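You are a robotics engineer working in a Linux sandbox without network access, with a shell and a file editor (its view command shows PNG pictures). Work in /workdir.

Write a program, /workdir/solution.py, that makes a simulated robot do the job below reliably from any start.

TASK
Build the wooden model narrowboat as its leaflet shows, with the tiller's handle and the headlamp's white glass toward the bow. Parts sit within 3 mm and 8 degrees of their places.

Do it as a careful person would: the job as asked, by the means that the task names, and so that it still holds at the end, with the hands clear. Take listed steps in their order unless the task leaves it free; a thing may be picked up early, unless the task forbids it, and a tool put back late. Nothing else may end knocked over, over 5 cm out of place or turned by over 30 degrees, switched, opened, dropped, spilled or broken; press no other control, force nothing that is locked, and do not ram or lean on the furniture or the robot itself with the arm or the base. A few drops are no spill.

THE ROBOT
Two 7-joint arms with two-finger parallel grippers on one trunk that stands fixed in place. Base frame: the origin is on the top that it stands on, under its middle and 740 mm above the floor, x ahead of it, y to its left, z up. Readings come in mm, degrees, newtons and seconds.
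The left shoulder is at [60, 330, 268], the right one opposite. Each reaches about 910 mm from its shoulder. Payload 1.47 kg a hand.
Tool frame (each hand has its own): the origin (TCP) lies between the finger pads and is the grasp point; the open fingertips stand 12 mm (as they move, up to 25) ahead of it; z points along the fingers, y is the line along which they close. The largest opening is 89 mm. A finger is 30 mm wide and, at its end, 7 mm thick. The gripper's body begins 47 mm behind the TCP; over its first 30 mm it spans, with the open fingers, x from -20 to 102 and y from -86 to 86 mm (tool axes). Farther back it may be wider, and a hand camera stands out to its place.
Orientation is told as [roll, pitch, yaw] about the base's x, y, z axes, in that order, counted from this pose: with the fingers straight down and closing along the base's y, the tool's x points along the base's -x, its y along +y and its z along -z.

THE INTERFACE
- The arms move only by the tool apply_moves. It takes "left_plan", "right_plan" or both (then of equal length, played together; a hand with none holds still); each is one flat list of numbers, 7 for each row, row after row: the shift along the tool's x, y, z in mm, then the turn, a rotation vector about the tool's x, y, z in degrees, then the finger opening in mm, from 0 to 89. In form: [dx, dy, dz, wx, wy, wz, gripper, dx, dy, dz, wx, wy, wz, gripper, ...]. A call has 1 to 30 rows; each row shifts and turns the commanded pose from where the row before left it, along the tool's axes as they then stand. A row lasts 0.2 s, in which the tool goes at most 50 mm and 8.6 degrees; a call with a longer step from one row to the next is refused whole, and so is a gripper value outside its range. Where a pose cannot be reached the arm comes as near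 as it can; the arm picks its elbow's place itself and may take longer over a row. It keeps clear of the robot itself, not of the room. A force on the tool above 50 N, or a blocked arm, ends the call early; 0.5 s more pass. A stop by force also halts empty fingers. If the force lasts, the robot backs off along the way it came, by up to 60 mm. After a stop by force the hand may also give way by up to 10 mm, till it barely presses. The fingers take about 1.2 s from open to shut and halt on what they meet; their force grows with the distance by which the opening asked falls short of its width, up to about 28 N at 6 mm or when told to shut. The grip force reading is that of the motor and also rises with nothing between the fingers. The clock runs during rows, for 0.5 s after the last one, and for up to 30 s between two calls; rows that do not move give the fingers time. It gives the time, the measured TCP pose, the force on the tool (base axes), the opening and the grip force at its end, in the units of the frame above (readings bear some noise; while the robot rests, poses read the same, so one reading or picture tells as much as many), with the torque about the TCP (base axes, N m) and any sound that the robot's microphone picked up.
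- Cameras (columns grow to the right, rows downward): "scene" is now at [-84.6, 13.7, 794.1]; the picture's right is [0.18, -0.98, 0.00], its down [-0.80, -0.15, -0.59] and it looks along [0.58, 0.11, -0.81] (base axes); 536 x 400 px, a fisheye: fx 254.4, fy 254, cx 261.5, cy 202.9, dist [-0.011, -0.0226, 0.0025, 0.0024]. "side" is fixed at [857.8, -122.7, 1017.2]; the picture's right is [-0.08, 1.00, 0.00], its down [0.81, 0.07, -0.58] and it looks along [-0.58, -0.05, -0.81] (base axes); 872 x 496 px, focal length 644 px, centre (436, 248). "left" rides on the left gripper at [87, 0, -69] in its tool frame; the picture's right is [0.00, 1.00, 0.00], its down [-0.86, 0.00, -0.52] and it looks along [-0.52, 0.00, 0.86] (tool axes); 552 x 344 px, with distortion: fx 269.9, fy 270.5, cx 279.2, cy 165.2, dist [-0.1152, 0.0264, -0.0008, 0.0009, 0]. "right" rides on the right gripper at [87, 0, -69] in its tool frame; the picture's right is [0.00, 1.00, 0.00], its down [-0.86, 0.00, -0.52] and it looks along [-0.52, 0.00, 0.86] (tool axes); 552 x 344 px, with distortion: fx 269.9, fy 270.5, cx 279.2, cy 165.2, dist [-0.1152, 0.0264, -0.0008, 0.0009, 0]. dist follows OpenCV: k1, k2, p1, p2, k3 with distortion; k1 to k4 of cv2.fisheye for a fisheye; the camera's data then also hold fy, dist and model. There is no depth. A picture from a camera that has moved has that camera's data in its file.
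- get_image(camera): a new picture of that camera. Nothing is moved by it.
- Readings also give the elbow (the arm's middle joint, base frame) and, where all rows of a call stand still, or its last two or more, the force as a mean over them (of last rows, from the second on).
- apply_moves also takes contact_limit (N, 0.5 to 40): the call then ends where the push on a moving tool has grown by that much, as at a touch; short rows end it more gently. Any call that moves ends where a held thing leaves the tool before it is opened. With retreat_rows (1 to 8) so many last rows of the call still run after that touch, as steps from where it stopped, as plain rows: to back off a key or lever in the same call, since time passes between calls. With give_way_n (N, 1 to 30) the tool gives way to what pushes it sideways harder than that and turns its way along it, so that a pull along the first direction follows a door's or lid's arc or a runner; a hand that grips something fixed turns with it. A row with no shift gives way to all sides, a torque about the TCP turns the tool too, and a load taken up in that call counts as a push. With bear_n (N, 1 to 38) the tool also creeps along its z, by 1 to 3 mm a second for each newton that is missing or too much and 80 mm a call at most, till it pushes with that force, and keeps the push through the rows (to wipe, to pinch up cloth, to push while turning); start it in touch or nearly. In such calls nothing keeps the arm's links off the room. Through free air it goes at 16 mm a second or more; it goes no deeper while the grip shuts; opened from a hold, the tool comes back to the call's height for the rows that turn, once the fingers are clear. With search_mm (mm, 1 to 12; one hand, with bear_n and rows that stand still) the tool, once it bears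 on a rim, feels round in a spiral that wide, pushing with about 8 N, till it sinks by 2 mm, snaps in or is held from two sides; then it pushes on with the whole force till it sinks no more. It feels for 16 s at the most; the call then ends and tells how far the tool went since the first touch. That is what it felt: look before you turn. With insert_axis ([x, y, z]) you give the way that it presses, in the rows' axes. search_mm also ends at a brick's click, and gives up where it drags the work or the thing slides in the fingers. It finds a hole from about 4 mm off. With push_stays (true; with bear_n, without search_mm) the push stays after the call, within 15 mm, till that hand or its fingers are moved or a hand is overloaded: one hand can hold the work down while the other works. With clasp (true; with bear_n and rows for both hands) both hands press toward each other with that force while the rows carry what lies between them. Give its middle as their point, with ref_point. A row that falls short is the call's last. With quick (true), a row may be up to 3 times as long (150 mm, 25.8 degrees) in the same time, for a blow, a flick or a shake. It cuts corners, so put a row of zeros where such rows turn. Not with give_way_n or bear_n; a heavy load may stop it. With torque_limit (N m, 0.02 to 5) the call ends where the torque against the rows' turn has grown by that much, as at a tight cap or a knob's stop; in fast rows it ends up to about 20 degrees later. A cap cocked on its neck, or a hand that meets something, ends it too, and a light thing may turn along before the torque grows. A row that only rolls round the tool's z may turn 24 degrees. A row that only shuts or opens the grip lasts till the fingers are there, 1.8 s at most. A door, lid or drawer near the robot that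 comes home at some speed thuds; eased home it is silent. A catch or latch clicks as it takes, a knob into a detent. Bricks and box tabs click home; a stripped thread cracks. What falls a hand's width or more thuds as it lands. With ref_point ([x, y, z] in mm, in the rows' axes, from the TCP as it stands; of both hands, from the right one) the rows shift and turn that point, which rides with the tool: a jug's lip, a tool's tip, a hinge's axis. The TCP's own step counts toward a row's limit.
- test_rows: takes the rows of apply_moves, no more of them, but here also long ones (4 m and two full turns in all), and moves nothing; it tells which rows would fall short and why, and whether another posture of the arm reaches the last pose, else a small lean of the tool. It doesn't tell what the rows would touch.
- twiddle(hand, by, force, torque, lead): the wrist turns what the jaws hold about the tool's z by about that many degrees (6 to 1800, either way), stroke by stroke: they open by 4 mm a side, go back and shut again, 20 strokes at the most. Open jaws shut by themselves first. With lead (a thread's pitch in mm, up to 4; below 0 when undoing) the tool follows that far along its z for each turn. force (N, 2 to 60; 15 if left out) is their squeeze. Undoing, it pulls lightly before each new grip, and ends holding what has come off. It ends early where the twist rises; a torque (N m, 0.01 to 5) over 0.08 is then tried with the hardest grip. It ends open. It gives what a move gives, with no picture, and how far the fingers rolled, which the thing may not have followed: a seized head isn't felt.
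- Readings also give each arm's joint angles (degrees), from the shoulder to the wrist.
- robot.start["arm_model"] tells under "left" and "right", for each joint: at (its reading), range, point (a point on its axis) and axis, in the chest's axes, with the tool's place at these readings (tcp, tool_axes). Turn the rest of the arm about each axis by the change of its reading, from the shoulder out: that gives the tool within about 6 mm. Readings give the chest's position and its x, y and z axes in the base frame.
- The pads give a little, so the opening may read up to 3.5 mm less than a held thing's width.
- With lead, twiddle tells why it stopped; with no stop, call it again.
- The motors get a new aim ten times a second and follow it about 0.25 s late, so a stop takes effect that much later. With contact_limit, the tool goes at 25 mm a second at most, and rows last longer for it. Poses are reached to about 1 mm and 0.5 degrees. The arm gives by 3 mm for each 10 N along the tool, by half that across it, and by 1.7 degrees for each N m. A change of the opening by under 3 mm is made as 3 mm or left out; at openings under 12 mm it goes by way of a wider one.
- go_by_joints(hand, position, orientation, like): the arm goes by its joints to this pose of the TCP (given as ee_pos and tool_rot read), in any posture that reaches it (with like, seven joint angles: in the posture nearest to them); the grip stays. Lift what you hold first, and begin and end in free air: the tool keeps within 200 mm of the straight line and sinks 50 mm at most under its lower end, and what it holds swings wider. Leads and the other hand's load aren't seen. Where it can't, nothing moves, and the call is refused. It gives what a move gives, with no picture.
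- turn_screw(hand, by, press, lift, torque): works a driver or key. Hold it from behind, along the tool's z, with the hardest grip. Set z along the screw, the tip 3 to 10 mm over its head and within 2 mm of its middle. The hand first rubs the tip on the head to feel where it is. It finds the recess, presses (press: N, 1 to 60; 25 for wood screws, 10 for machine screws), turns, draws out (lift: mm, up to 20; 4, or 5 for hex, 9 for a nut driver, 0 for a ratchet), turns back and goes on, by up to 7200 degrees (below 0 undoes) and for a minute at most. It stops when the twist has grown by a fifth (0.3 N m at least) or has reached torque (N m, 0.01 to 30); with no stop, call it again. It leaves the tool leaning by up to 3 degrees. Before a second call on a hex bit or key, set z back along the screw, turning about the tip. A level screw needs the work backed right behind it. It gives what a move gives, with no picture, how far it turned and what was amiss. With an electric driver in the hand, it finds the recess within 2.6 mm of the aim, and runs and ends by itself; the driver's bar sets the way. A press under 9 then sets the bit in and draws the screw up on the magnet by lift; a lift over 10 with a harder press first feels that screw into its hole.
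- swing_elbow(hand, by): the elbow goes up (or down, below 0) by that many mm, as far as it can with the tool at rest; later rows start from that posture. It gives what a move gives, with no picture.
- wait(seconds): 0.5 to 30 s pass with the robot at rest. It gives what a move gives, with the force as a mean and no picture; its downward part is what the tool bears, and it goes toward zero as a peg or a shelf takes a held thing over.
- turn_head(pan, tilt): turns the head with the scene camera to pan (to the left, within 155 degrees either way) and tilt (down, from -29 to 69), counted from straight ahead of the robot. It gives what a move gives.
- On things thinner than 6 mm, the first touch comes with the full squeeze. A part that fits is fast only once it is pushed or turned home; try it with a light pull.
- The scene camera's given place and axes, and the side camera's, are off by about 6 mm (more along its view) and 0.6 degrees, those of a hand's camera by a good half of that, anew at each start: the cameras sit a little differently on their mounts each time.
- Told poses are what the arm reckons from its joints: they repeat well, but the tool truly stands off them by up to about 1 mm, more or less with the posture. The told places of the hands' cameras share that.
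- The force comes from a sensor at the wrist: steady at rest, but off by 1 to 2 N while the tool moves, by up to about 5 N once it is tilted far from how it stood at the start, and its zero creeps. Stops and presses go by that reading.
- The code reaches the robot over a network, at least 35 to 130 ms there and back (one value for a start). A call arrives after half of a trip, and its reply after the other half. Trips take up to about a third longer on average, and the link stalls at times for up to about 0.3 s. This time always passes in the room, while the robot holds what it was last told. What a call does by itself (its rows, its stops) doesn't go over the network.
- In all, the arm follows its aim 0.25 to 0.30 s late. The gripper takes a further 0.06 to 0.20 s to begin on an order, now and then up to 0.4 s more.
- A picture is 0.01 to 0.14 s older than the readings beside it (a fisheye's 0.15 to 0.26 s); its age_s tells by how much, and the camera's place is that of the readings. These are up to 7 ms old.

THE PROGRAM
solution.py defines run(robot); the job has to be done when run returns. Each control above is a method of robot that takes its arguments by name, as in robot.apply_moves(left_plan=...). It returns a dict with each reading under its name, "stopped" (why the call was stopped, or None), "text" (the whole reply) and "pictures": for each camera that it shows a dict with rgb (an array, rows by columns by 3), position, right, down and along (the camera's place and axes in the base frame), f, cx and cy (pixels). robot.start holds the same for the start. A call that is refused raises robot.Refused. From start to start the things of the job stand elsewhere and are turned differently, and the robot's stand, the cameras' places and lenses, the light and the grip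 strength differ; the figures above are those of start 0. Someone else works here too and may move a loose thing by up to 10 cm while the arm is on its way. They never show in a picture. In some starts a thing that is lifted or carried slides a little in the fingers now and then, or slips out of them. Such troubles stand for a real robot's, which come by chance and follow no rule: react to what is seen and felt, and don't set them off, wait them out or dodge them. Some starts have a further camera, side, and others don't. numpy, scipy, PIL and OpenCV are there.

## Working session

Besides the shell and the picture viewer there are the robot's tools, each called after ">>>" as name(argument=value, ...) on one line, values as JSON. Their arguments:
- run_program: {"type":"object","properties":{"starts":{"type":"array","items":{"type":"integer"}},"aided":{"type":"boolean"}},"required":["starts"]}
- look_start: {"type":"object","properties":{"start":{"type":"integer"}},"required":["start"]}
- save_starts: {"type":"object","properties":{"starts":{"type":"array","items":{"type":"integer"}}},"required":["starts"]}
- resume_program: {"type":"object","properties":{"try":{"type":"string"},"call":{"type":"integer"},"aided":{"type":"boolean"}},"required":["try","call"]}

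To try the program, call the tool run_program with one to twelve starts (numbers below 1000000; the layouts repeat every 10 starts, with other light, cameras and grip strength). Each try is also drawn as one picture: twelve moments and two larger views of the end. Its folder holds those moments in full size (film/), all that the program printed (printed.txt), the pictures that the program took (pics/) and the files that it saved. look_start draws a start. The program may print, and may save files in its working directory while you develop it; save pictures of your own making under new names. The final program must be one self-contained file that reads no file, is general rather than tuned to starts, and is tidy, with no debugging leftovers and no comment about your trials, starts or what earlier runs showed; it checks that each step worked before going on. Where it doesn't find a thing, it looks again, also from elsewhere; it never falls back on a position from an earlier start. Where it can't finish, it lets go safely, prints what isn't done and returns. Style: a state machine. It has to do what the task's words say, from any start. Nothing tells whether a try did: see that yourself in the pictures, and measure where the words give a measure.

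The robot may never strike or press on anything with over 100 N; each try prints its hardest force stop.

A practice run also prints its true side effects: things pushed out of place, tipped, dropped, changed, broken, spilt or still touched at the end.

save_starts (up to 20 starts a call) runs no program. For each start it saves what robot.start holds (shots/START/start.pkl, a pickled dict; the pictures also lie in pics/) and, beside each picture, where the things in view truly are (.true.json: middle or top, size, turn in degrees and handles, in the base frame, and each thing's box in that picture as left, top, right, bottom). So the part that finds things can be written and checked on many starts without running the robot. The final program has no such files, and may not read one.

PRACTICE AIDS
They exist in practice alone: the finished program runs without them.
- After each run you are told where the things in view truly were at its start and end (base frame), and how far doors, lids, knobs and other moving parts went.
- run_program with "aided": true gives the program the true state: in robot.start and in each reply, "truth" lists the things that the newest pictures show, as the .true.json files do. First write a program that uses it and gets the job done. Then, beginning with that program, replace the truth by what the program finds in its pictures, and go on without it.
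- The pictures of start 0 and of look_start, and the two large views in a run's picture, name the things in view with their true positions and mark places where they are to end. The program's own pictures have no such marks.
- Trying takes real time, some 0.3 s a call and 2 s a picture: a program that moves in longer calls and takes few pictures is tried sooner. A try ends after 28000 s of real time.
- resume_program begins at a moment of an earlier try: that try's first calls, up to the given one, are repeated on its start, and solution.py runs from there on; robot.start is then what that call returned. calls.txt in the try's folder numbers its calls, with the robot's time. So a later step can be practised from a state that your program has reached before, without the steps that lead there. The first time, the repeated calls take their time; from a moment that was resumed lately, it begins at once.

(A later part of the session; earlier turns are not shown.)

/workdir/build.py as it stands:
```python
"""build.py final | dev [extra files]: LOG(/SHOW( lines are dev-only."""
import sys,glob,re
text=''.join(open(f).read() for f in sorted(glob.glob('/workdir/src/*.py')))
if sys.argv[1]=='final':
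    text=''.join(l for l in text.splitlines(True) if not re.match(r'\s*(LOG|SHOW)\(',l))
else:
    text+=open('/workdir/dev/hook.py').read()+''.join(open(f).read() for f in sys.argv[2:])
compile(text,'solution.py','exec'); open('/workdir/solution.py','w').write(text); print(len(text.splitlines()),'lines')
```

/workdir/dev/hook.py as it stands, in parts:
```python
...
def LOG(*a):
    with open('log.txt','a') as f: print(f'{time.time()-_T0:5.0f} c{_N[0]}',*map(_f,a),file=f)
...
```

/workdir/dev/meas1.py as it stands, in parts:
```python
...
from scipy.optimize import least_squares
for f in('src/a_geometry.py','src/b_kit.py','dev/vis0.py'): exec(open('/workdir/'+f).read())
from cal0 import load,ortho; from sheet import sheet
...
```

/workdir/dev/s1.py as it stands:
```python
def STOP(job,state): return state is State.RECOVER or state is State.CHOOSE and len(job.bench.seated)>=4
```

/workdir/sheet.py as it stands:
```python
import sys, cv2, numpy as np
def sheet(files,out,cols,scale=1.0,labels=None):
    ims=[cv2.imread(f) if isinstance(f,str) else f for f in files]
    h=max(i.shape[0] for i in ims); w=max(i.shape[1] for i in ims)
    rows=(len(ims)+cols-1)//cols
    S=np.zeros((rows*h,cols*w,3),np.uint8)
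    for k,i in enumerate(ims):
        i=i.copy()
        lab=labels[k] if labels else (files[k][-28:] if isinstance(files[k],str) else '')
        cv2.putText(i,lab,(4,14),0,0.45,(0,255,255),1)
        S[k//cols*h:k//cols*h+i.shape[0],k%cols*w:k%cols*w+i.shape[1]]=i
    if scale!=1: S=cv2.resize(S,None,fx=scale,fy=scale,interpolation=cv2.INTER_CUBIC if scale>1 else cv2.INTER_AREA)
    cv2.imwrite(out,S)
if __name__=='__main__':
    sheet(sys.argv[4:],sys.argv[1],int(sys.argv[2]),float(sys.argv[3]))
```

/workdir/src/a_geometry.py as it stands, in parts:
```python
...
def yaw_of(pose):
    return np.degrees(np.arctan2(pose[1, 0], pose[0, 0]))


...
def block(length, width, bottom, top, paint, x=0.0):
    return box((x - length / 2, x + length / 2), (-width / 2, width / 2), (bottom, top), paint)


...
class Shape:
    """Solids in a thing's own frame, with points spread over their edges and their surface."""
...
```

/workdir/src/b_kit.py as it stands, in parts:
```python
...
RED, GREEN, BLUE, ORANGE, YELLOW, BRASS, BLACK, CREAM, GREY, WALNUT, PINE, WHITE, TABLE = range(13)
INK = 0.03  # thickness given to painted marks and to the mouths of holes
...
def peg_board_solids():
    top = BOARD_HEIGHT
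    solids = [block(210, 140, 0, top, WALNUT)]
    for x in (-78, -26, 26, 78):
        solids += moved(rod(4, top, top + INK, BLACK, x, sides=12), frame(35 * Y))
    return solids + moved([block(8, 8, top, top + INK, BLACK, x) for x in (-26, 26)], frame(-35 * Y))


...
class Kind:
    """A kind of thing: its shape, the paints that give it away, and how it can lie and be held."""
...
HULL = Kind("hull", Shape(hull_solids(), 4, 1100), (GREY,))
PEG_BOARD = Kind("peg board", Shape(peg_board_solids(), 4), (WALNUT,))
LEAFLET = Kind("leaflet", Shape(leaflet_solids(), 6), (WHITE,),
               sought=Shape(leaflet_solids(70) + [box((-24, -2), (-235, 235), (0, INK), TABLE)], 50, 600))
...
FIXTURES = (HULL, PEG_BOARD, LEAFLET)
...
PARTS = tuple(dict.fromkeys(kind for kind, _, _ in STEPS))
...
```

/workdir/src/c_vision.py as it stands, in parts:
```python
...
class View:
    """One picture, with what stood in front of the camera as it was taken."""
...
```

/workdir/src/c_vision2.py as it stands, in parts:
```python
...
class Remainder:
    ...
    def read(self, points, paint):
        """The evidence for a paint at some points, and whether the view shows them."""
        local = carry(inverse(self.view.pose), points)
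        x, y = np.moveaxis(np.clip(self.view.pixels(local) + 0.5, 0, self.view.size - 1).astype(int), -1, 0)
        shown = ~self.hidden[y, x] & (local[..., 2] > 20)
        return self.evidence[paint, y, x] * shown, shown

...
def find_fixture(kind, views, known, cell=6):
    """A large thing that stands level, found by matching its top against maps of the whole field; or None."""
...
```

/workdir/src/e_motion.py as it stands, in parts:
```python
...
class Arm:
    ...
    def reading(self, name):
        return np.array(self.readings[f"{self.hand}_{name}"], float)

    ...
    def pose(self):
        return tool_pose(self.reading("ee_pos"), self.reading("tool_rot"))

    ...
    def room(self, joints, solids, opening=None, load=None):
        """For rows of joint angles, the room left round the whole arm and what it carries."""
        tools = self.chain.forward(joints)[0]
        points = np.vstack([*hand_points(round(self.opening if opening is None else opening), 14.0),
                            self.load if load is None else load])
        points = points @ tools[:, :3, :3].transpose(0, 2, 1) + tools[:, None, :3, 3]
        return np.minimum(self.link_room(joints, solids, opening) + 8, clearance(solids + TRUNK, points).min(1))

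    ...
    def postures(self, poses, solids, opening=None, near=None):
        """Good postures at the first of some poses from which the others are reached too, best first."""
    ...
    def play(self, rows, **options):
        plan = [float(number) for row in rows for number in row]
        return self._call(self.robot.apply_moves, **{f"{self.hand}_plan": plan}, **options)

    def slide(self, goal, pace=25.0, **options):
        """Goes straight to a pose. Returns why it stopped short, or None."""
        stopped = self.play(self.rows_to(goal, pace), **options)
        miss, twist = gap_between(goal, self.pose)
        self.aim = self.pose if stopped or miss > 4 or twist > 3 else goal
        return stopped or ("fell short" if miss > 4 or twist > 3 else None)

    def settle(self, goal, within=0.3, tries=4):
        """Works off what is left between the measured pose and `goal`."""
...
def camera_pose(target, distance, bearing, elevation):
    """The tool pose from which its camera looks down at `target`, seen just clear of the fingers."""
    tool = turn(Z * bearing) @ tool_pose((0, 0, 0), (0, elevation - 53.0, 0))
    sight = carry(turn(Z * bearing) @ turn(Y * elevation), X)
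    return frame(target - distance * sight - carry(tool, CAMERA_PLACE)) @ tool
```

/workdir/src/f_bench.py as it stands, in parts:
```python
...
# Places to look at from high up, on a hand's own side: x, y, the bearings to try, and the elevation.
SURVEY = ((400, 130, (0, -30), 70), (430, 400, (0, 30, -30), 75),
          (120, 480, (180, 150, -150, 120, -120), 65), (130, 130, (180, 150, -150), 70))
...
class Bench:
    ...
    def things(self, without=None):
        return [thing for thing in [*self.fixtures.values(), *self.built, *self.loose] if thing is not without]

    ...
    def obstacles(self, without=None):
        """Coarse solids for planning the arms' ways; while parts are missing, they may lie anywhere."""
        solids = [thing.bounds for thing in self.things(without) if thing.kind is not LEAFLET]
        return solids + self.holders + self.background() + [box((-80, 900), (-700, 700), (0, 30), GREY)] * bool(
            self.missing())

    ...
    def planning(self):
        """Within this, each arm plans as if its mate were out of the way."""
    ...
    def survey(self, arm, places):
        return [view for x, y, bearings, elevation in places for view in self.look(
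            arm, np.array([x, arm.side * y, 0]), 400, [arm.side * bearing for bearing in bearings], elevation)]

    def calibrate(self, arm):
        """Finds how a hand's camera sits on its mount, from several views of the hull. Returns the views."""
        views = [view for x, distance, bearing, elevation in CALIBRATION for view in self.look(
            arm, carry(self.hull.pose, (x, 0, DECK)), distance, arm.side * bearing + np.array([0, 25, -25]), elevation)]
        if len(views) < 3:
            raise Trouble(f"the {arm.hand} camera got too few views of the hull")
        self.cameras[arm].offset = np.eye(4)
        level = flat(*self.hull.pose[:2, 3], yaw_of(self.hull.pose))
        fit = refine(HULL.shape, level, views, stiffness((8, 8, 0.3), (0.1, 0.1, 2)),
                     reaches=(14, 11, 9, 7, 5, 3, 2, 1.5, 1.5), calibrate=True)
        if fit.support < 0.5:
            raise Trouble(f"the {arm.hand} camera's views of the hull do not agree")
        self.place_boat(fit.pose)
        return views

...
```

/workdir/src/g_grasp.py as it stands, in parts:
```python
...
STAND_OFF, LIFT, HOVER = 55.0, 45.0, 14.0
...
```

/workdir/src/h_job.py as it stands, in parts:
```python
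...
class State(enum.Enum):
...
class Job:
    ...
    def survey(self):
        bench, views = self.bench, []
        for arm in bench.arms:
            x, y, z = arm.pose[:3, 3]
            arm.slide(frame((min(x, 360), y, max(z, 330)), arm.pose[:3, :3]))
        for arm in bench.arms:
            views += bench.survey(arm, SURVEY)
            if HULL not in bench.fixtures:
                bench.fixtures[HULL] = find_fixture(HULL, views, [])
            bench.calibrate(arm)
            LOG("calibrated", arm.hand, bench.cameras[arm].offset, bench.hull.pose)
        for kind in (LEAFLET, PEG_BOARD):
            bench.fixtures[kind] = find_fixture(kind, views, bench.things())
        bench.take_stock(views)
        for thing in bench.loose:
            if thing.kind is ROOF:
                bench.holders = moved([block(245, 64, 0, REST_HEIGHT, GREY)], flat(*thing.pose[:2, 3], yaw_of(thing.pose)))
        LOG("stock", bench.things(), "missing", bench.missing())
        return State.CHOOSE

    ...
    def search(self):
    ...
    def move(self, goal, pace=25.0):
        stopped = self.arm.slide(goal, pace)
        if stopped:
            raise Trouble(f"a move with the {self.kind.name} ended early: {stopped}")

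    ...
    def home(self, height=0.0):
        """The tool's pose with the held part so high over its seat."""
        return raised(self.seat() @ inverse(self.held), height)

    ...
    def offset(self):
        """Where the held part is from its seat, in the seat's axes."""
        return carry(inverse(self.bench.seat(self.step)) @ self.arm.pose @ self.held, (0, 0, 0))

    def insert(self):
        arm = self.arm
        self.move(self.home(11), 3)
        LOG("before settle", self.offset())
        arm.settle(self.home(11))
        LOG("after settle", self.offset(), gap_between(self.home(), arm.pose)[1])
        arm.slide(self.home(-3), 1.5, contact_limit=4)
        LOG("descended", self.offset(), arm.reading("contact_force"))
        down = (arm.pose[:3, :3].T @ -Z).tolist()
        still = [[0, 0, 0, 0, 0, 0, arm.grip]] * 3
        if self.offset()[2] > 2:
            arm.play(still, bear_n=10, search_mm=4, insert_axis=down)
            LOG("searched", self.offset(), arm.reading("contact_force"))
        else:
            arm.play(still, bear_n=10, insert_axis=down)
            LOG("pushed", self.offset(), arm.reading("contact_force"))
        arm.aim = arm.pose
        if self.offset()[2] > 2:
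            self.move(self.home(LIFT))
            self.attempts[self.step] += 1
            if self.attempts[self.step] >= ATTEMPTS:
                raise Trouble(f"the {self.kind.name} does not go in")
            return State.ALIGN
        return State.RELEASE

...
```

View /workdir/runs/013_start20/film.png

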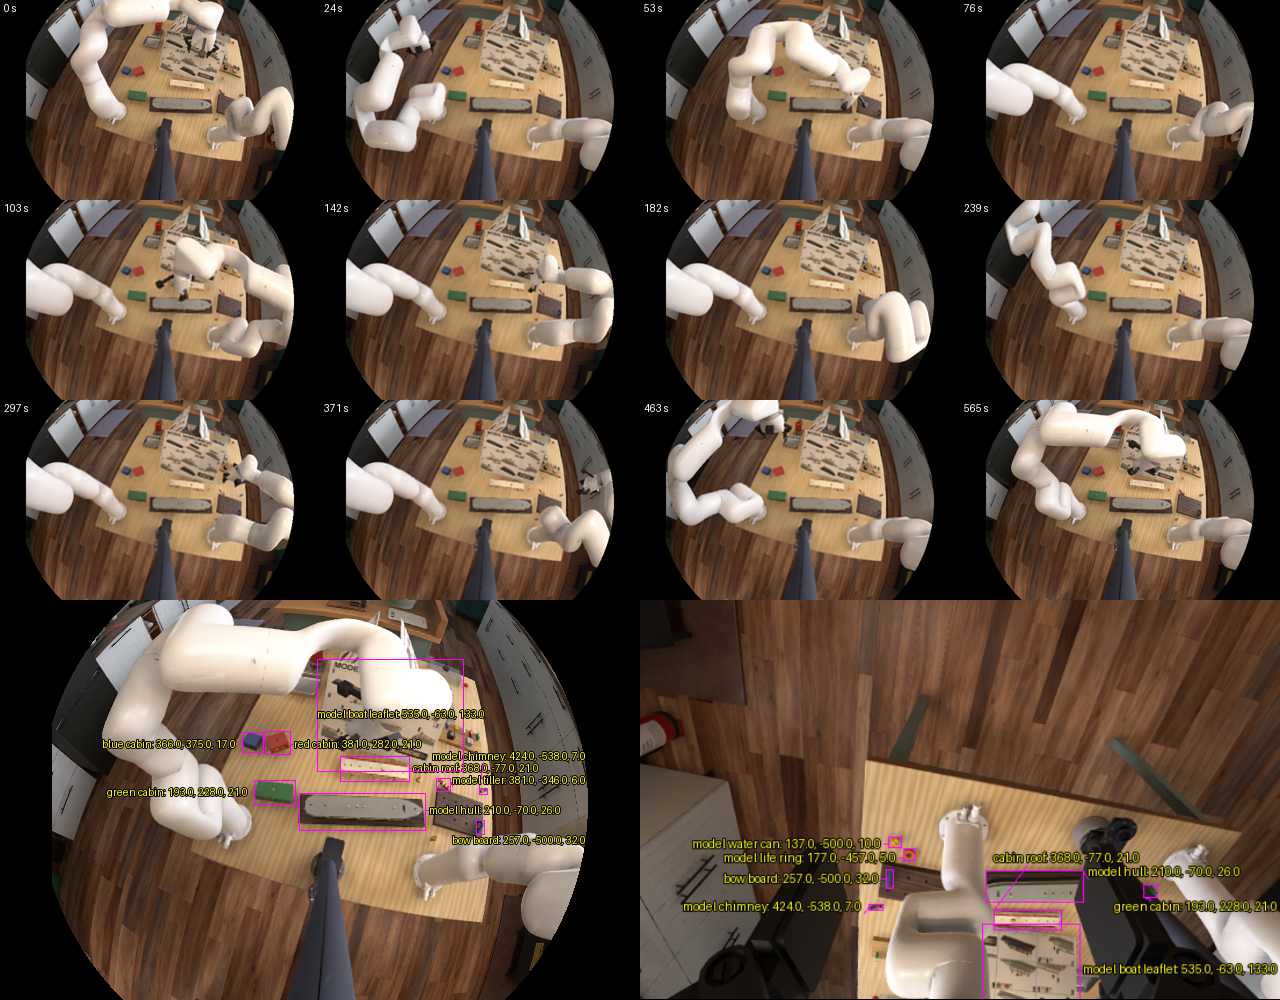

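```bash
cd /workdir && cat runs/013_start20/pics/012_left.json; echo; cat > dev/env3.py <<'EOF'
exec(open('/workdir/dev/env.py').read())
import json,types,re
from PIL import Image
class Rb:
    Refused=Exception
def ck(run,n=None):
    d=glob.glob(f'/workdir/runs/{run}*')[0]
    if n is None: n=min(int(re.findall(r'ck(\d+)',f)[0]) for f in glob.glob(d+'/ck*.pkl'))
    K={k.name:k for k in PARTS+FIXTURES}
    class U(pickle.Unpickler):
        def persistent_load(s,p): return Rb() if p[0]=='robot' else K[p[1]] if p[0]=='kind' else State[p[1]] if p[0]=='state' else globals()[p[1]]
    return U(open(f'{d}/ck{n}.pkl','rb')).load()[0]
def picnames(run):
    return sorted(f[:-4] for f in glob.glob(f'/workdir/runs/{run}*/pics/*.png') if re.search(r'_(left|right).png',f) and '/000_' not in f and os.path.exists(f[:-4]+'.json'))
def load(name,job,opening=89):
    p=json.load(open(name+'.json')); p['rgb']=np.array(Image.open(name+'.png').convert('RGB'))
    arm=job.bench.arms[name.endswith('right')]
    return View(p,job.bench.cameras[arm],opening)
EOF
cat > dev/d1.py <<'EOF'
exec(open('/workdir/dev/env3.py').read())
J=ck('013'); N=picnames('013'); print([n[-9:] for n in N])
V=[load(n,J) for n in N[:16]]
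S=V[:4]+V[8:12]
known=[J.bench.fixtures[HULL],J.bench.fixtures[LEAFLET]]
sh0=sharpen
def sharpen(kind,pose,views,screens):
    t=sh0(kind,pose,views,screens); print(pose[:3,3],yaw_of(pose),t.centre,yaw_of(t.pose),t.merit,len(views)); return t
print(find_fixture(PEG_BOARD,S,known))
cv2.imwrite('v/a.png',np.vstack([np.hstack([v.colours[::-1,::-1,::-1] for v in S[k:k+2]]) for k in (4,6)]))
EOF
python dev/d1.py
```

```text
{"position": [263.3, 130.0, 375.8], "right": [-0.0027, 1.0, -0.0017], "down": [0.9693, 0.003, 0.2459], "along": [0.2459, -0.001, -0.9693], "f": 269.9, "cx": 279.2, "cy": 165.2, "fy": 270.5, "dist": [-0.1152, 0.0264, -0.0008, 0.0009, 0], "model": "radial", "age_s": 0.039}
['/012_left', '/019_left', '/025_left', '/029_left', '/034_left', '/039_left', '/043_left', '/047_left', '067_right', '074_right', '080_right', '085_right', '090_right', '095_right', '099_right', '102_right', '106_right', '112_right', '117_right', '122_right', '125_right', '130_right', '135_right', '138_right', '143_right', '/164_left', '/167_left', '184_right', '190_right', '193_right', '204_right', '209_right', '218_right', '223_right', '226_right', '229_right', '234_right', '237_right', '242_right', '245_right', '/257_left', '/262_left', '/265_left', '/270_left', '/273_left', '/278_left', '/282_left', '/286_left', '/291_left', '303_right', '308_right', '312_right', '317_right', '322_right', '326_right', '331_right', '334_right', '/346_left', '/350_left', '/353_left', '/358_left', '/361_left']
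[544. 554.   0.] 59.99999999999999 [542.83 552.43   8.08] 53.53683332370445 0.17036333599780587 1
[550. 554.   0.] -172.0 [548.01 552.99   7.22] -168.41075093709236 0.11164557107580952 1
[538. 536.   0.] 15.999999999999996 [536.77 533.67   7.11] 12.957878684559718 0.15008829497089307 2
None[ WARN:0@3.641] global loadsave.cpp:1063 imwrite_ Unsupported depth image for selected encoder is fallbacked to CV_8U.
```

View /workdir/v/a.png

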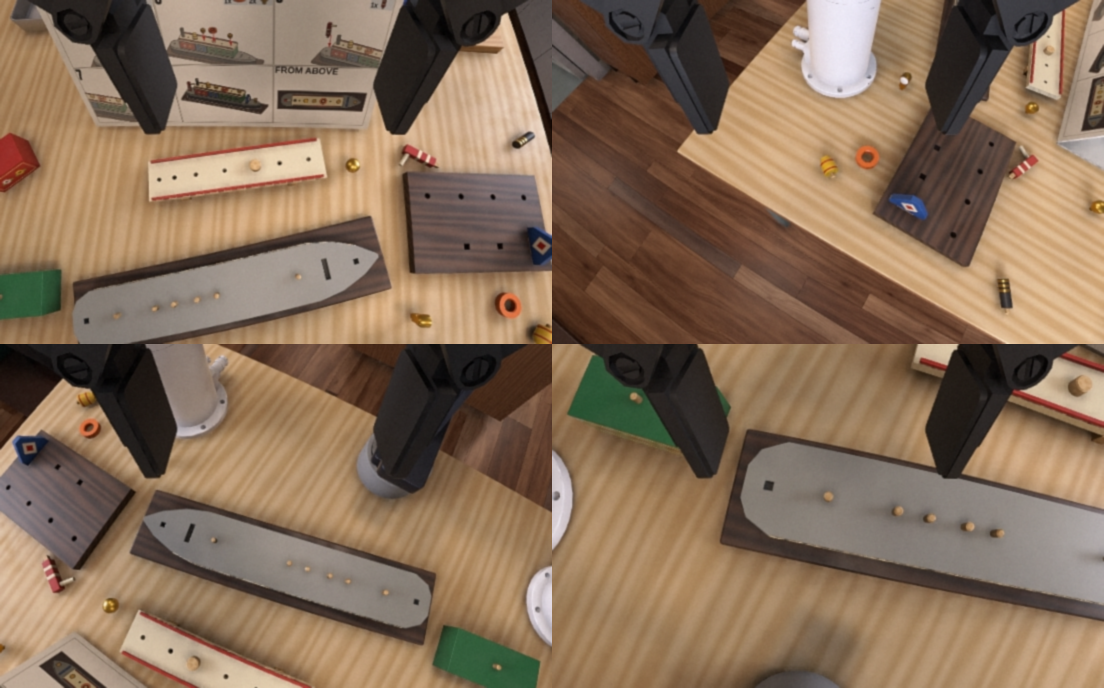

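```bash
cd /workdir && python - <<'EOF'
s=open('src/b_kit.py').read()
s=s.replace('''PEG_BOARD = Kind("peg board", Shape(peg_board_solids(), 4), (WALNUT,))''','''PEG_BOARD = Kind("peg board", Shape(peg_board_solids(), 4), (WALNUT,),
                 sought=Shape(peg_board_solids() + [block(270, 200, 0, INK, TABLE)], 50, 900))''')
open('src/b_kit.py','w').write(s)
EOF
cat > dev/d1.py <<'EOF'
exec(open('/workdir/dev/env3.py').read())
J=ck('013'); N=picnames('013'); B=J.bench
V=[load(n,J) for n in N[:16]]
S=V[:3]+V[8:11]
known=[B.fixtures[HULL],B.fixtures[LEAFLET]]
t=find_fixture(PEG_BOARD,S,known); print(t.centre,t.merit)
B.fixtures={}; B.loose=[]; B.holders=[]
for arm in B.arms:
  for x,y,bs,el in SURVEY:
    for b in bs:
        pose=camera_pose(np.array([x,arm.side*y,0.]),400,arm.side*b,el)
        with B.planning():
            P=arm.postures([pose],B.obstacles()); P0=arm.postures([pose],[])
            print(arm.hand,x,y,b,pose[:3,3].round(),P and (round(P[0][0]),P[0][1].round(),arm.room(P[0][1],B.obstacles()).round()),len(P0))
EOF
python dev/d1.py; sed -n 1,22p runs/013_start20/calls.txt | tr '\n' ';'
```

```text
[ 294.03 -423.66    8.12] 0.6500280891836931
left 400 130 0 [326. 130. 284.] (27, array([  31.,  -16.,   -0.,  123.,    9.,   88., -151.]), array([36.])) 2
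left 400 130 -30 [336. 167. 284.] (68, array([  95.,  -30.,  -53.,  121.,  -18.,   95., -159.]), array([11.])) 6
left 430 400 0 [381. 400. 290.] (79, array([ -9., -10.,  -0., 116.,  -4.,  96., 171.]), array([-2.])) 2
left 430 400 30 [388. 376. 290.] (49, array([ -13.,  -11.,   -0.,  117.,    6.,   95., -163.]), array([-2.])) 2
left 430 400 -30 [388. 424. 290.] (25, array([ -6., -12.,  -0., 119., -13.,  91., 145.]), array([8.])) 1
left 120 480 180 [218. 480. 277.] (46, array([-54., -63.,   0., 156.,  10.,  80., -55.]), array([46.])) 9
left 120 480 150 [205. 431. 277.] (70, array([-51., -68.,  -1., 156.,  11.,  90., -80.]), array([40.])) 6
left 120 480 -150 [205. 529. 277.] (27, array([-60., -59.,   0., 155.,   6.,  73., -31.]), array([50.])) 8
left 120 480 120 [169. 395. 277.] [] 0
left 120 480 -120 [169. 565. 277.] (18, array([-67., -57.,   0., 155.,   2.,  70.,  -7.]), array([49.])) 8
left 130 130 180 [204. 130. 284.] (30, array([ 68., -56.,   1., 152., -16.,  77.,  71.]), array([60.])) 4
left 130 130 150 [194.  93. 284.] (28, array([ 68., -55.,   0., 154., -11.,  68.,  41.]), array([60.])) 8
left 130 130 -150 [194. 167. 284.] (32, array([ 68., -56.,   2., 151., -16.,  88.,  99.]), array([60.])) 3
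right 400 130 0 [ 326. -130.  284.] (23, array([  31.,  -16.,    0.,  123.,    9.,   88., -151.]), array([36.])) 2
right 400 130 -30 [ 336. -167.  284.] (60, array([-30., -27.,  50., 122.,  16.,  94., 162.]), array([11.])) 6
right 430 400 0 [ 381. -400.  290.] (64, array([-10., -10.,   0., 116.,  -4.,  96., 171.]), array([-2.])) 2
right 430 400 30 [ 388. -376.  290.] (47, array([ -13.,  -11.,    0.,  117.,    6.,   95., -163.]), array([-2.])) 2
right 430 400 -30 [ 388. -424.  290.] (9, array([ -7., -12.,   0., 119., -13.,  91., 145.]), array([8.])) 1
right 120 480 180 [ 218. -480.  277.] (43, array([-54., -63.,   0., 156.,  10.,  80., -55.]), array([46.])) 8
right 120 480 150 [ 205. -431.  277.] (68, array([-51., -68.,  -1., 156.,  11.,  90., -81.]), array([40.])) 7
right 120 480 -150 [ 205. -529.  277.] (24, array([-60., -59.,   0., 155.,   6.,  73., -31.]), array([49.])) 7
right 120 480 120 [ 169. -395.  277.] [] 0
right 120 480 -120 [ 169. -565.  277.] (15, array([-67., -57.,   0., 155.,   2.,  70.,  -7.]), array([49.])) 7
right 130 130 180 [ 204. -130.  284.] (16, array([ 67., -56.,   1., 152., -15.,  77.,  71.]), array([60.])) 4
right 130 130 150 [194. -93. 284.] (16, array([ 68., -55.,   0., 154., -11.,  68.,  42.]), array([60.])) 8
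right 130 130 -150 [ 194. -167.  284.] (16, array([ 67., -56.,   2., 151., -15.,  88.,  99.]), array([60.])) 3
1 1.0 s apply_moves;2 1.9 s apply_moves;3 3.6 s go_by_joints;4 5.2 s go_by_joints;5 6.8 s go_by_joints;6 8.0 s go_by_joints;7 10.2 s go_by_joints;8 11.9 s go_by_joints;9 13.0 s wait;10 13.1 s get_image;11 15.1 s go_by_joints;12 17.3 s go_by_joints;13 19.6 s go_by_joints;14 20.6 s go_by_joints;15 21.6 s wait;16 21.7 s get_image;17 23.7 s go_by_joints;18 25.4 s go_by_joints;19 27.1 s go_by_joints;20 28.1 s wait;21 28.2 s get_image;22 34.1 s go_by_joints;
```

```bash
cd /workdir && python - <<'EOF'
s=open('src/f_bench.py').read()
s=s.replace("arm, np.array([x, arm.side * y, 0]), 400,","arm, np.array([x, arm.side * y, 0]), 430,")
s=s.replace("SURVEY = ((400, 130, (0, -30), 70), (430, 400, (0, 30, -30), 75),","SURVEY = ((410, 130, (0, -30), 70), (430, 400, (0, 30, -30), 73),")
s=s.replace('''    def calibrate(self, arm):''','''    def find_fixtures(self, kinds, views):
        for kind in kinds:
            thing = self.fixtures.get(kind) or find_fixture(kind, views, self.things())
            if thing:
                self.fixtures[kind] = thing

    def calibrate(self, arm):''')
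open('src/f_bench.py','w').write(s)
s=open('src/h_job.py').read()
s=s.replace('''            if HULL not in bench.fixtures:
                bench.fixtures[HULL] = find_fixture(HULL, views, [])
''','''            bench.find_fixtures([HULL], views)
''').replace('''        for kind in (LEAFLET, PEG_BOARD):
            bench.fixtures[kind] = find_fixture(kind, views, bench.things())
''','''        bench.find_fixtures(FIXTURES, views)
''')
open('src/h_job.py','w').write(s)
EOF
python build.py dev dev/s1.py
```

```text
2090 lines
```

>>> run_program(starts=[20])

```text
start 20: the program ran to its end; ended at 483 s after 285 calls; force stops 0; side effects: none; picture: runs/014_start20/film.png
truly, at the start (base frame, mm): model hull middle [210.0, -70.0, 26.0], turned -77.0 degrees; red cabin middle [381.0, 282.0, 21.0], turned 128.0 degrees; blue cabin middle [366.0, 375.0, 17.0], turned -8.0 degrees; green cabin middle [193.0, 228.0, 21.0], turned 97.0 degrees; cabin roof middle [368.0, -77.0, 21.0], turned -82.0 degrees; model chimney middle [424.0, -538.0, 7.0], turned 30.0 degrees; model water can middle [137.0, -500.0, 10.0], turned 63.0 degrees; mushroom vent middle [375.0, -241.0, 12.0], turned -156.0 degrees; mushroom vent middle [515.0, -353.0, 12.0], turned 147.0 degrees; model life ring middle [177.0, -457.0, 5.0], turned 163.0 degrees; model tiller middle [381.0, -346.0, 6.0], turned 152.0 degrees; bow board middle [257.0, -500.0, 32.0], turned -91.0 degrees; model headlamp middle [171.0, -315.0, 18.0], turned -96.0 degrees; model boat leaflet middle [535.0, -63.0, 133.0], turned -91.0 degrees; roof rest middle [368.0, -77.0, 6.0], turned -82.0 degrees
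truly, at the end (base frame, mm): model hull middle [210.0, -70.0, 26.0], turned -77.0 degrees; red cabin middle [187.0, 33.0, 63.0], turned -77.0 degrees; blue cabin middle [201.0, -27.0, 59.0], turned -77.0 degrees; green cabin middle [193.0, 228.0, 21.0], turned 97.0 degrees; cabin roof middle [368.0, -77.0, 21.0], turned -82.0 degrees; model chimney middle [424.0, -538.0, 7.0], turned 30.0 degrees; model water can middle [137.0, -500.0, 10.0], turned 63.0 degrees; mushroom vent middle [375.0, -241.0, 12.0], turned -156.0 degrees; mushroom vent middle [515.0, -353.0, 12.0], turned 147.0 degrees; model life ring middle [177.0, -457.0, 5.0], turned 163.0 degrees; model tiller middle [381.0, -346.0, 6.0], turned 152.0 degrees; bow board middle [257.0, -500.0, 32.0], turned -91.0 degrees; model headlamp middle [171.0, -315.0, 18.0], turned -96.0 degrees; roof rest middle [368.0, -77.0, 6.0], turned -82.0 degrees; model boat leaflet middle [535.0, -63.0, 133.0], turned -91.0 degrees; peg board middle [294.0, -423.0, 8.0], turned -91.0 degrees
release: a move with the blue cabin ended early: fell short
```

```bash
cd /workdir && cut -c1-420 runs/014_start20/log.txt | grep -v shown
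```

```text
    0 c0 == SURVEY  t=0
   30 c40 calibrated left <-2.29 1.83 -2.55 | -0.27 0.32 0.04> <209.54 -69.94 -0.02 | 0.02 -0.11 -77.21>
   66 c88 calibrated right <1.59 2.71 1.47 | 0.12 -0.04 -0.08> <210.79 -70.09 0.01 | -0.02 -0.11 -77.13>
  191 c211 stock (hull@[210.80 -70.10 25.50]t0m0.00 peg board@[294.20 -423.90 7.90]t0m0.89 leaflet@[514.40 -62.80 134.50]t0m0.84 green cabin@[192.60 227.60 21.10]t1m0.93 red cabin@[381.00 281.50 21.20]t0m0.91 blue cabin@[364.80 374.20 17.60]t0m0.84 roof@[368.80 -77.60 20.20]t0m0.82 headlamp@[170.00 -315.90 18.60]t3m0.86 life ring@[177.50 -457.20 4.70]t2m0.77 water can@[137.90 -499.70 9.90]t88m0.75 bow board@[257.20 -
  191 c211 == CHOOSE  t=383
  191 c211 == PLAN red cabin t=383
  191 c211 plan right 15.59 seated 56 <381.03 281.50 26.14 | 161.80 -78.88 -0.00> <187.43 31.88 67.96 | 112.15 140.67 -0.03>
  191 c211 == APPROACH red cabin t=383
  196 c219 == GRASP red cabin t=396
  197 c221 sight 0.99 0.91 174 <381.32 282.80 -0.81 | 0.16 -0.24 127.59> (1.51 0.49)
  199 c225 sight 0.94 0.89 348 <381.37 282.84 -0.59 | -0.41 -0.08 127.58> (0.28 0.48)
  200 c226 shut 55.90 56 [-0.10 0.20 0.80]
  201 c227 == CARRY red cabin t=406
  203 c229 == ALIGN red cabin t=410
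  204 c231 held 0.58 0.92 174 <-0.05 0.06 0.19 | 0.05 -0.10 -0.04> [-0.09 0.04 0.19] 55.90
  205 c231 boat 0.84 171 <211.00 -70.37 -0.03 | -0.10 0.05 -77.17> [187.85 31.55 41.93] [0.08 0.09 0.22 0.09 0.10 0.03]
  207 c235 held 0.55 0.91 174 <-0.01 -0.03 0.03 | 0.09 -0.01 0.11> [-0.01 -0.08 0.03] 55.90
  207 c235 boat 0.83 299 <210.81 -70.22 -0.06 | -0.00 0.17 -77.19> [187.73 31.61 42.16] [0.07 0.06 0.17 0.07 0.07 0.02]
  207 c235 == INSERT red cabin t=416
  208 c236 before settle [-0.15 -0.05 11.59]
  209 c240 after settle [-0.01 -0.06 10.59] 0.38
  210 c241   stopped apply_moves stopped in row 6 (right hand): the force on the tool changed by as much as was asked; the commanded pose now lies on the row's line, as far along as the tool got
  210 c241 descended [-0.04 -0.25 5.79] [-0.50 -0.30 0.80]
  211 c242   stopped apply_moves stopped in row 3 (right hand): it sank and bears again, or is held from two sides; the commanded pose is now the measured one
  211 c242   text right joints allow a turn about the tool's z of: [200.0, -140.0] / the right tool went since the first touch: [-0.2, -0.5, -6.5] / stopped in row 3 (right hand): it sank and bears again, or is held from two sides; the commanded pose is now the measured one
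  211 c242 searched [0.57 -0.54 -0.81] [0.00 -0.30 1.10]
  211 c242 == RELEASE red cabin t=424
  212 c244 == CHECK red cabin t=427
  213 c246 check 0.98 0.94 [-0.26 -0.03 -1.16] (1.20 0.30)
  213 c246 == CHOOSE red cabin t=428
  213 c246 == PLAN blue cabin t=428
  214 c246 plan left 21.30 seated 56 <364.76 374.16 26.14 | -179.51 13.21 -0.00> <201.31 -27.92 68.14 | 140.68 -112.28 -0.25>
  214 c246 == APPROACH blue cabin t=428
  221 c258 == GRASP blue cabin t=451
  222 c260 sight 0.99 1.00 134 <364.64 375.02 -1.13 | -0.01 0.17 -8.58> (1.45 0.23)
  224 c264 sight 0.88 0.86 268 <364.55 374.81 -0.52 | -0.11 0.40 -8.37> (0.63 0.32)
  225 c265 shut 55.90 56 [0.10 0.10 -0.10]
  226 c266 == CARRY blue cabin t=461
  230 c270 == ALIGN blue cabin t=466
  231 c272 held 0.93 0.97 134 <0.03 0.13 -0.38 | 0.23 0.82 0.24> [0.38 0.03 -0.39] 55.90
  231 c272 boat 0.98 139 <209.61 -70.52 0.19 | -0.04 0.12 -77.22> [200.07 -28.12 42.23] [0.05 0.14 0.13 0.17 0.09 0.07]
  234 c276 held 0.91 0.94 134 <0.09 -0.03 -0.09 | -0.06 0.03 0.01> [0.11 -0.00 -0.09] 55.90
  234 c276 boat 0.96 248 <209.48 -70.29 0.09 | -0.02 0.19 -77.23> [199.97 -27.93 42.18] [0.04 0.11 0.08 0.13 0.07 0.05]
  234 c276 == INSERT blue cabin t=471
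  234 c277 before settle [0.31 0.11 10.73]
  236 c281 after settle [-0.79 0.25 10.83] 0.30
  238 c282   stopped apply_moves stopped in row 10 (left hand): the force on the tool changed by as much as was asked; the commanded pose now lies on the row's line, as far along as the tool got
  238 c282 descended [0.25 0.70 -0.07] [0.00 0.60 0.50]
  238 c283   text left joints allow a turn about the tool's z of: [160.0, -180.0]
  238 c283 pushed [0.54 0.78 -0.26] [-2.10 4.70 11.40]
  238 c283 == RELEASE blue cabin t=479
  240 c285 TROUBLE a move with the blue cabin ended early: fell short
  240 c285 == RECOVER blue cabin t=483
```

```bash
cd /workdir && python - <<'EOF'
s=open('build.py').read()
s=s.replace("''.join(open(f).read() for f in sys.argv[2:])","''.join(open(f).read() if f[0]!='@' else 'RESUME=%r\\n'%glob.glob('/workdir/runs/%s*/ck%s.pkl'%tuple(f[1:].split(':')))[0] for f in sys.argv[2:])")
open('build.py','w').write(s)
s=open('src/h_job.py').read()
a=s.index("        arm.slide(self.home(-3), 1.5"); b=s.index("        if self.offset()[2] > 2:\n            self.move(self.home(LIFT))")
s=s[:a]+'''        arm.slide(self.home(-5), 1.5, contact_limit=7)
        LOG("descended", self.offset(), arm.reading("contact_force"))
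        if self.offset()[2] > 1:
            down = (arm.pose[:3, :3].T @ -Z).tolist()
            arm.play([[0, 0, 0, 0, 0, 0, arm.grip]] * 3, bear_n=10, search_mm=4, insert_axis=down)
            arm.aim = arm.pose
            LOG("searched", self.offset(), arm.reading("contact_force"))
'''+s[b:]
s=s.replace("        arm.settle(self.home(11))\n","        arm.settle(self.home(11), tries=1)\n")
open('src/h_job.py','w').write(s)
EOF
cat > dev/s1.py <<'EOF'
def STOP(job,state): return state is State.RECOVER
EOF
python build.py dev dev/s1.py @014:246; sed -n 244,248p runs/014_start20/calls.txt
```

```text
2087 lines
244 427.2 s apply_moves
245 428.2 s wait
246 428.3 s get_image
247 430.2 s go_by_joints
248 431.4 s go_by_joints
```

>>> resume_program(try="014_start20", call=246)

```text
start 20: the program ran to its end; ended at 924 s after 348 calls; force stops 0; side effects: none; picture: runs/015_start20/film.png
truly, at the start (base frame, mm): model hull middle [210.0, -70.0, 26.0], turned -77.0 degrees; red cabin middle [381.0, 282.0, 21.0], turned 128.0 degrees; blue cabin middle [366.0, 375.0, 17.0], turned -8.0 degrees; green cabin middle [193.0, 228.0, 21.0], turned 97.0 degrees; cabin roof middle [368.0, -77.0, 21.0], turned -82.0 degrees; model chimney middle [424.0, -538.0, 7.0], turned 30.0 degrees; model water can middle [137.0, -500.0, 10.0], turned 63.0 degrees; mushroom vent middle [375.0, -241.0, 12.0], turned -156.0 degrees; mushroom vent middle [515.0, -353.0, 12.0], turned 147.0 degrees; model life ring middle [177.0, -457.0, 5.0], turned 163.0 degrees; model tiller middle [381.0, -346.0, 6.0], turned 152.0 degrees; bow board middle [257.0, -500.0, 32.0], turned -91.0 degrees; model headlamp middle [171.0, -315.0, 18.0], turned -96.0 degrees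; model boat leaflet middle [535.0, -63.0, 133.0], turned -91.0 degrees; roof rest middle [368.0, -77.0, 6.0], turned -82.0 degrees
truly, at the end (base frame, mm): model hull middle [212.0, -72.0, 26.0], turned -78.0 degrees; red cabin middle [189.0, 31.0, 63.0], turned -78.0 degrees; blue cabin middle [202.0, -29.0, 59.0], turned -78.0 degrees; green cabin middle [221.0, -112.0, 63.0], turned 103.0 degrees; cabin roof middle [208.0, -52.0, 85.0], turned -77.0 degrees; model chimney middle [183.0, 53.0, 98.0], turned 19.0 degrees; model water can middle [195.0, 2.0, 93.0], turned 24.0 degrees; mushroom vent middle [204.0, -37.0, 88.0], turned -85.0 degrees; mushroom vent middle [230.0, -151.0, 88.0], turned -175.0 degrees; model life ring middle [214.0, -79.0, 89.0], turned 159.0 degrees; model tiller middle [173.0, 85.0, 64.0], turned -78.0 degrees; bow board middle [257.0, -500.0, 32.0], turned -91.0 degrees; model headlamp middle [171.0, -315.0, 18.0], turned -96.0 degrees; roof rest middle [368.0, -77.0, 6.0], turned -82.0 degrees; model boat leaflet middle [535.0, -63.0, 133.0], turned -91.0 degrees
release: a move with the tiller ended early: fell short
```

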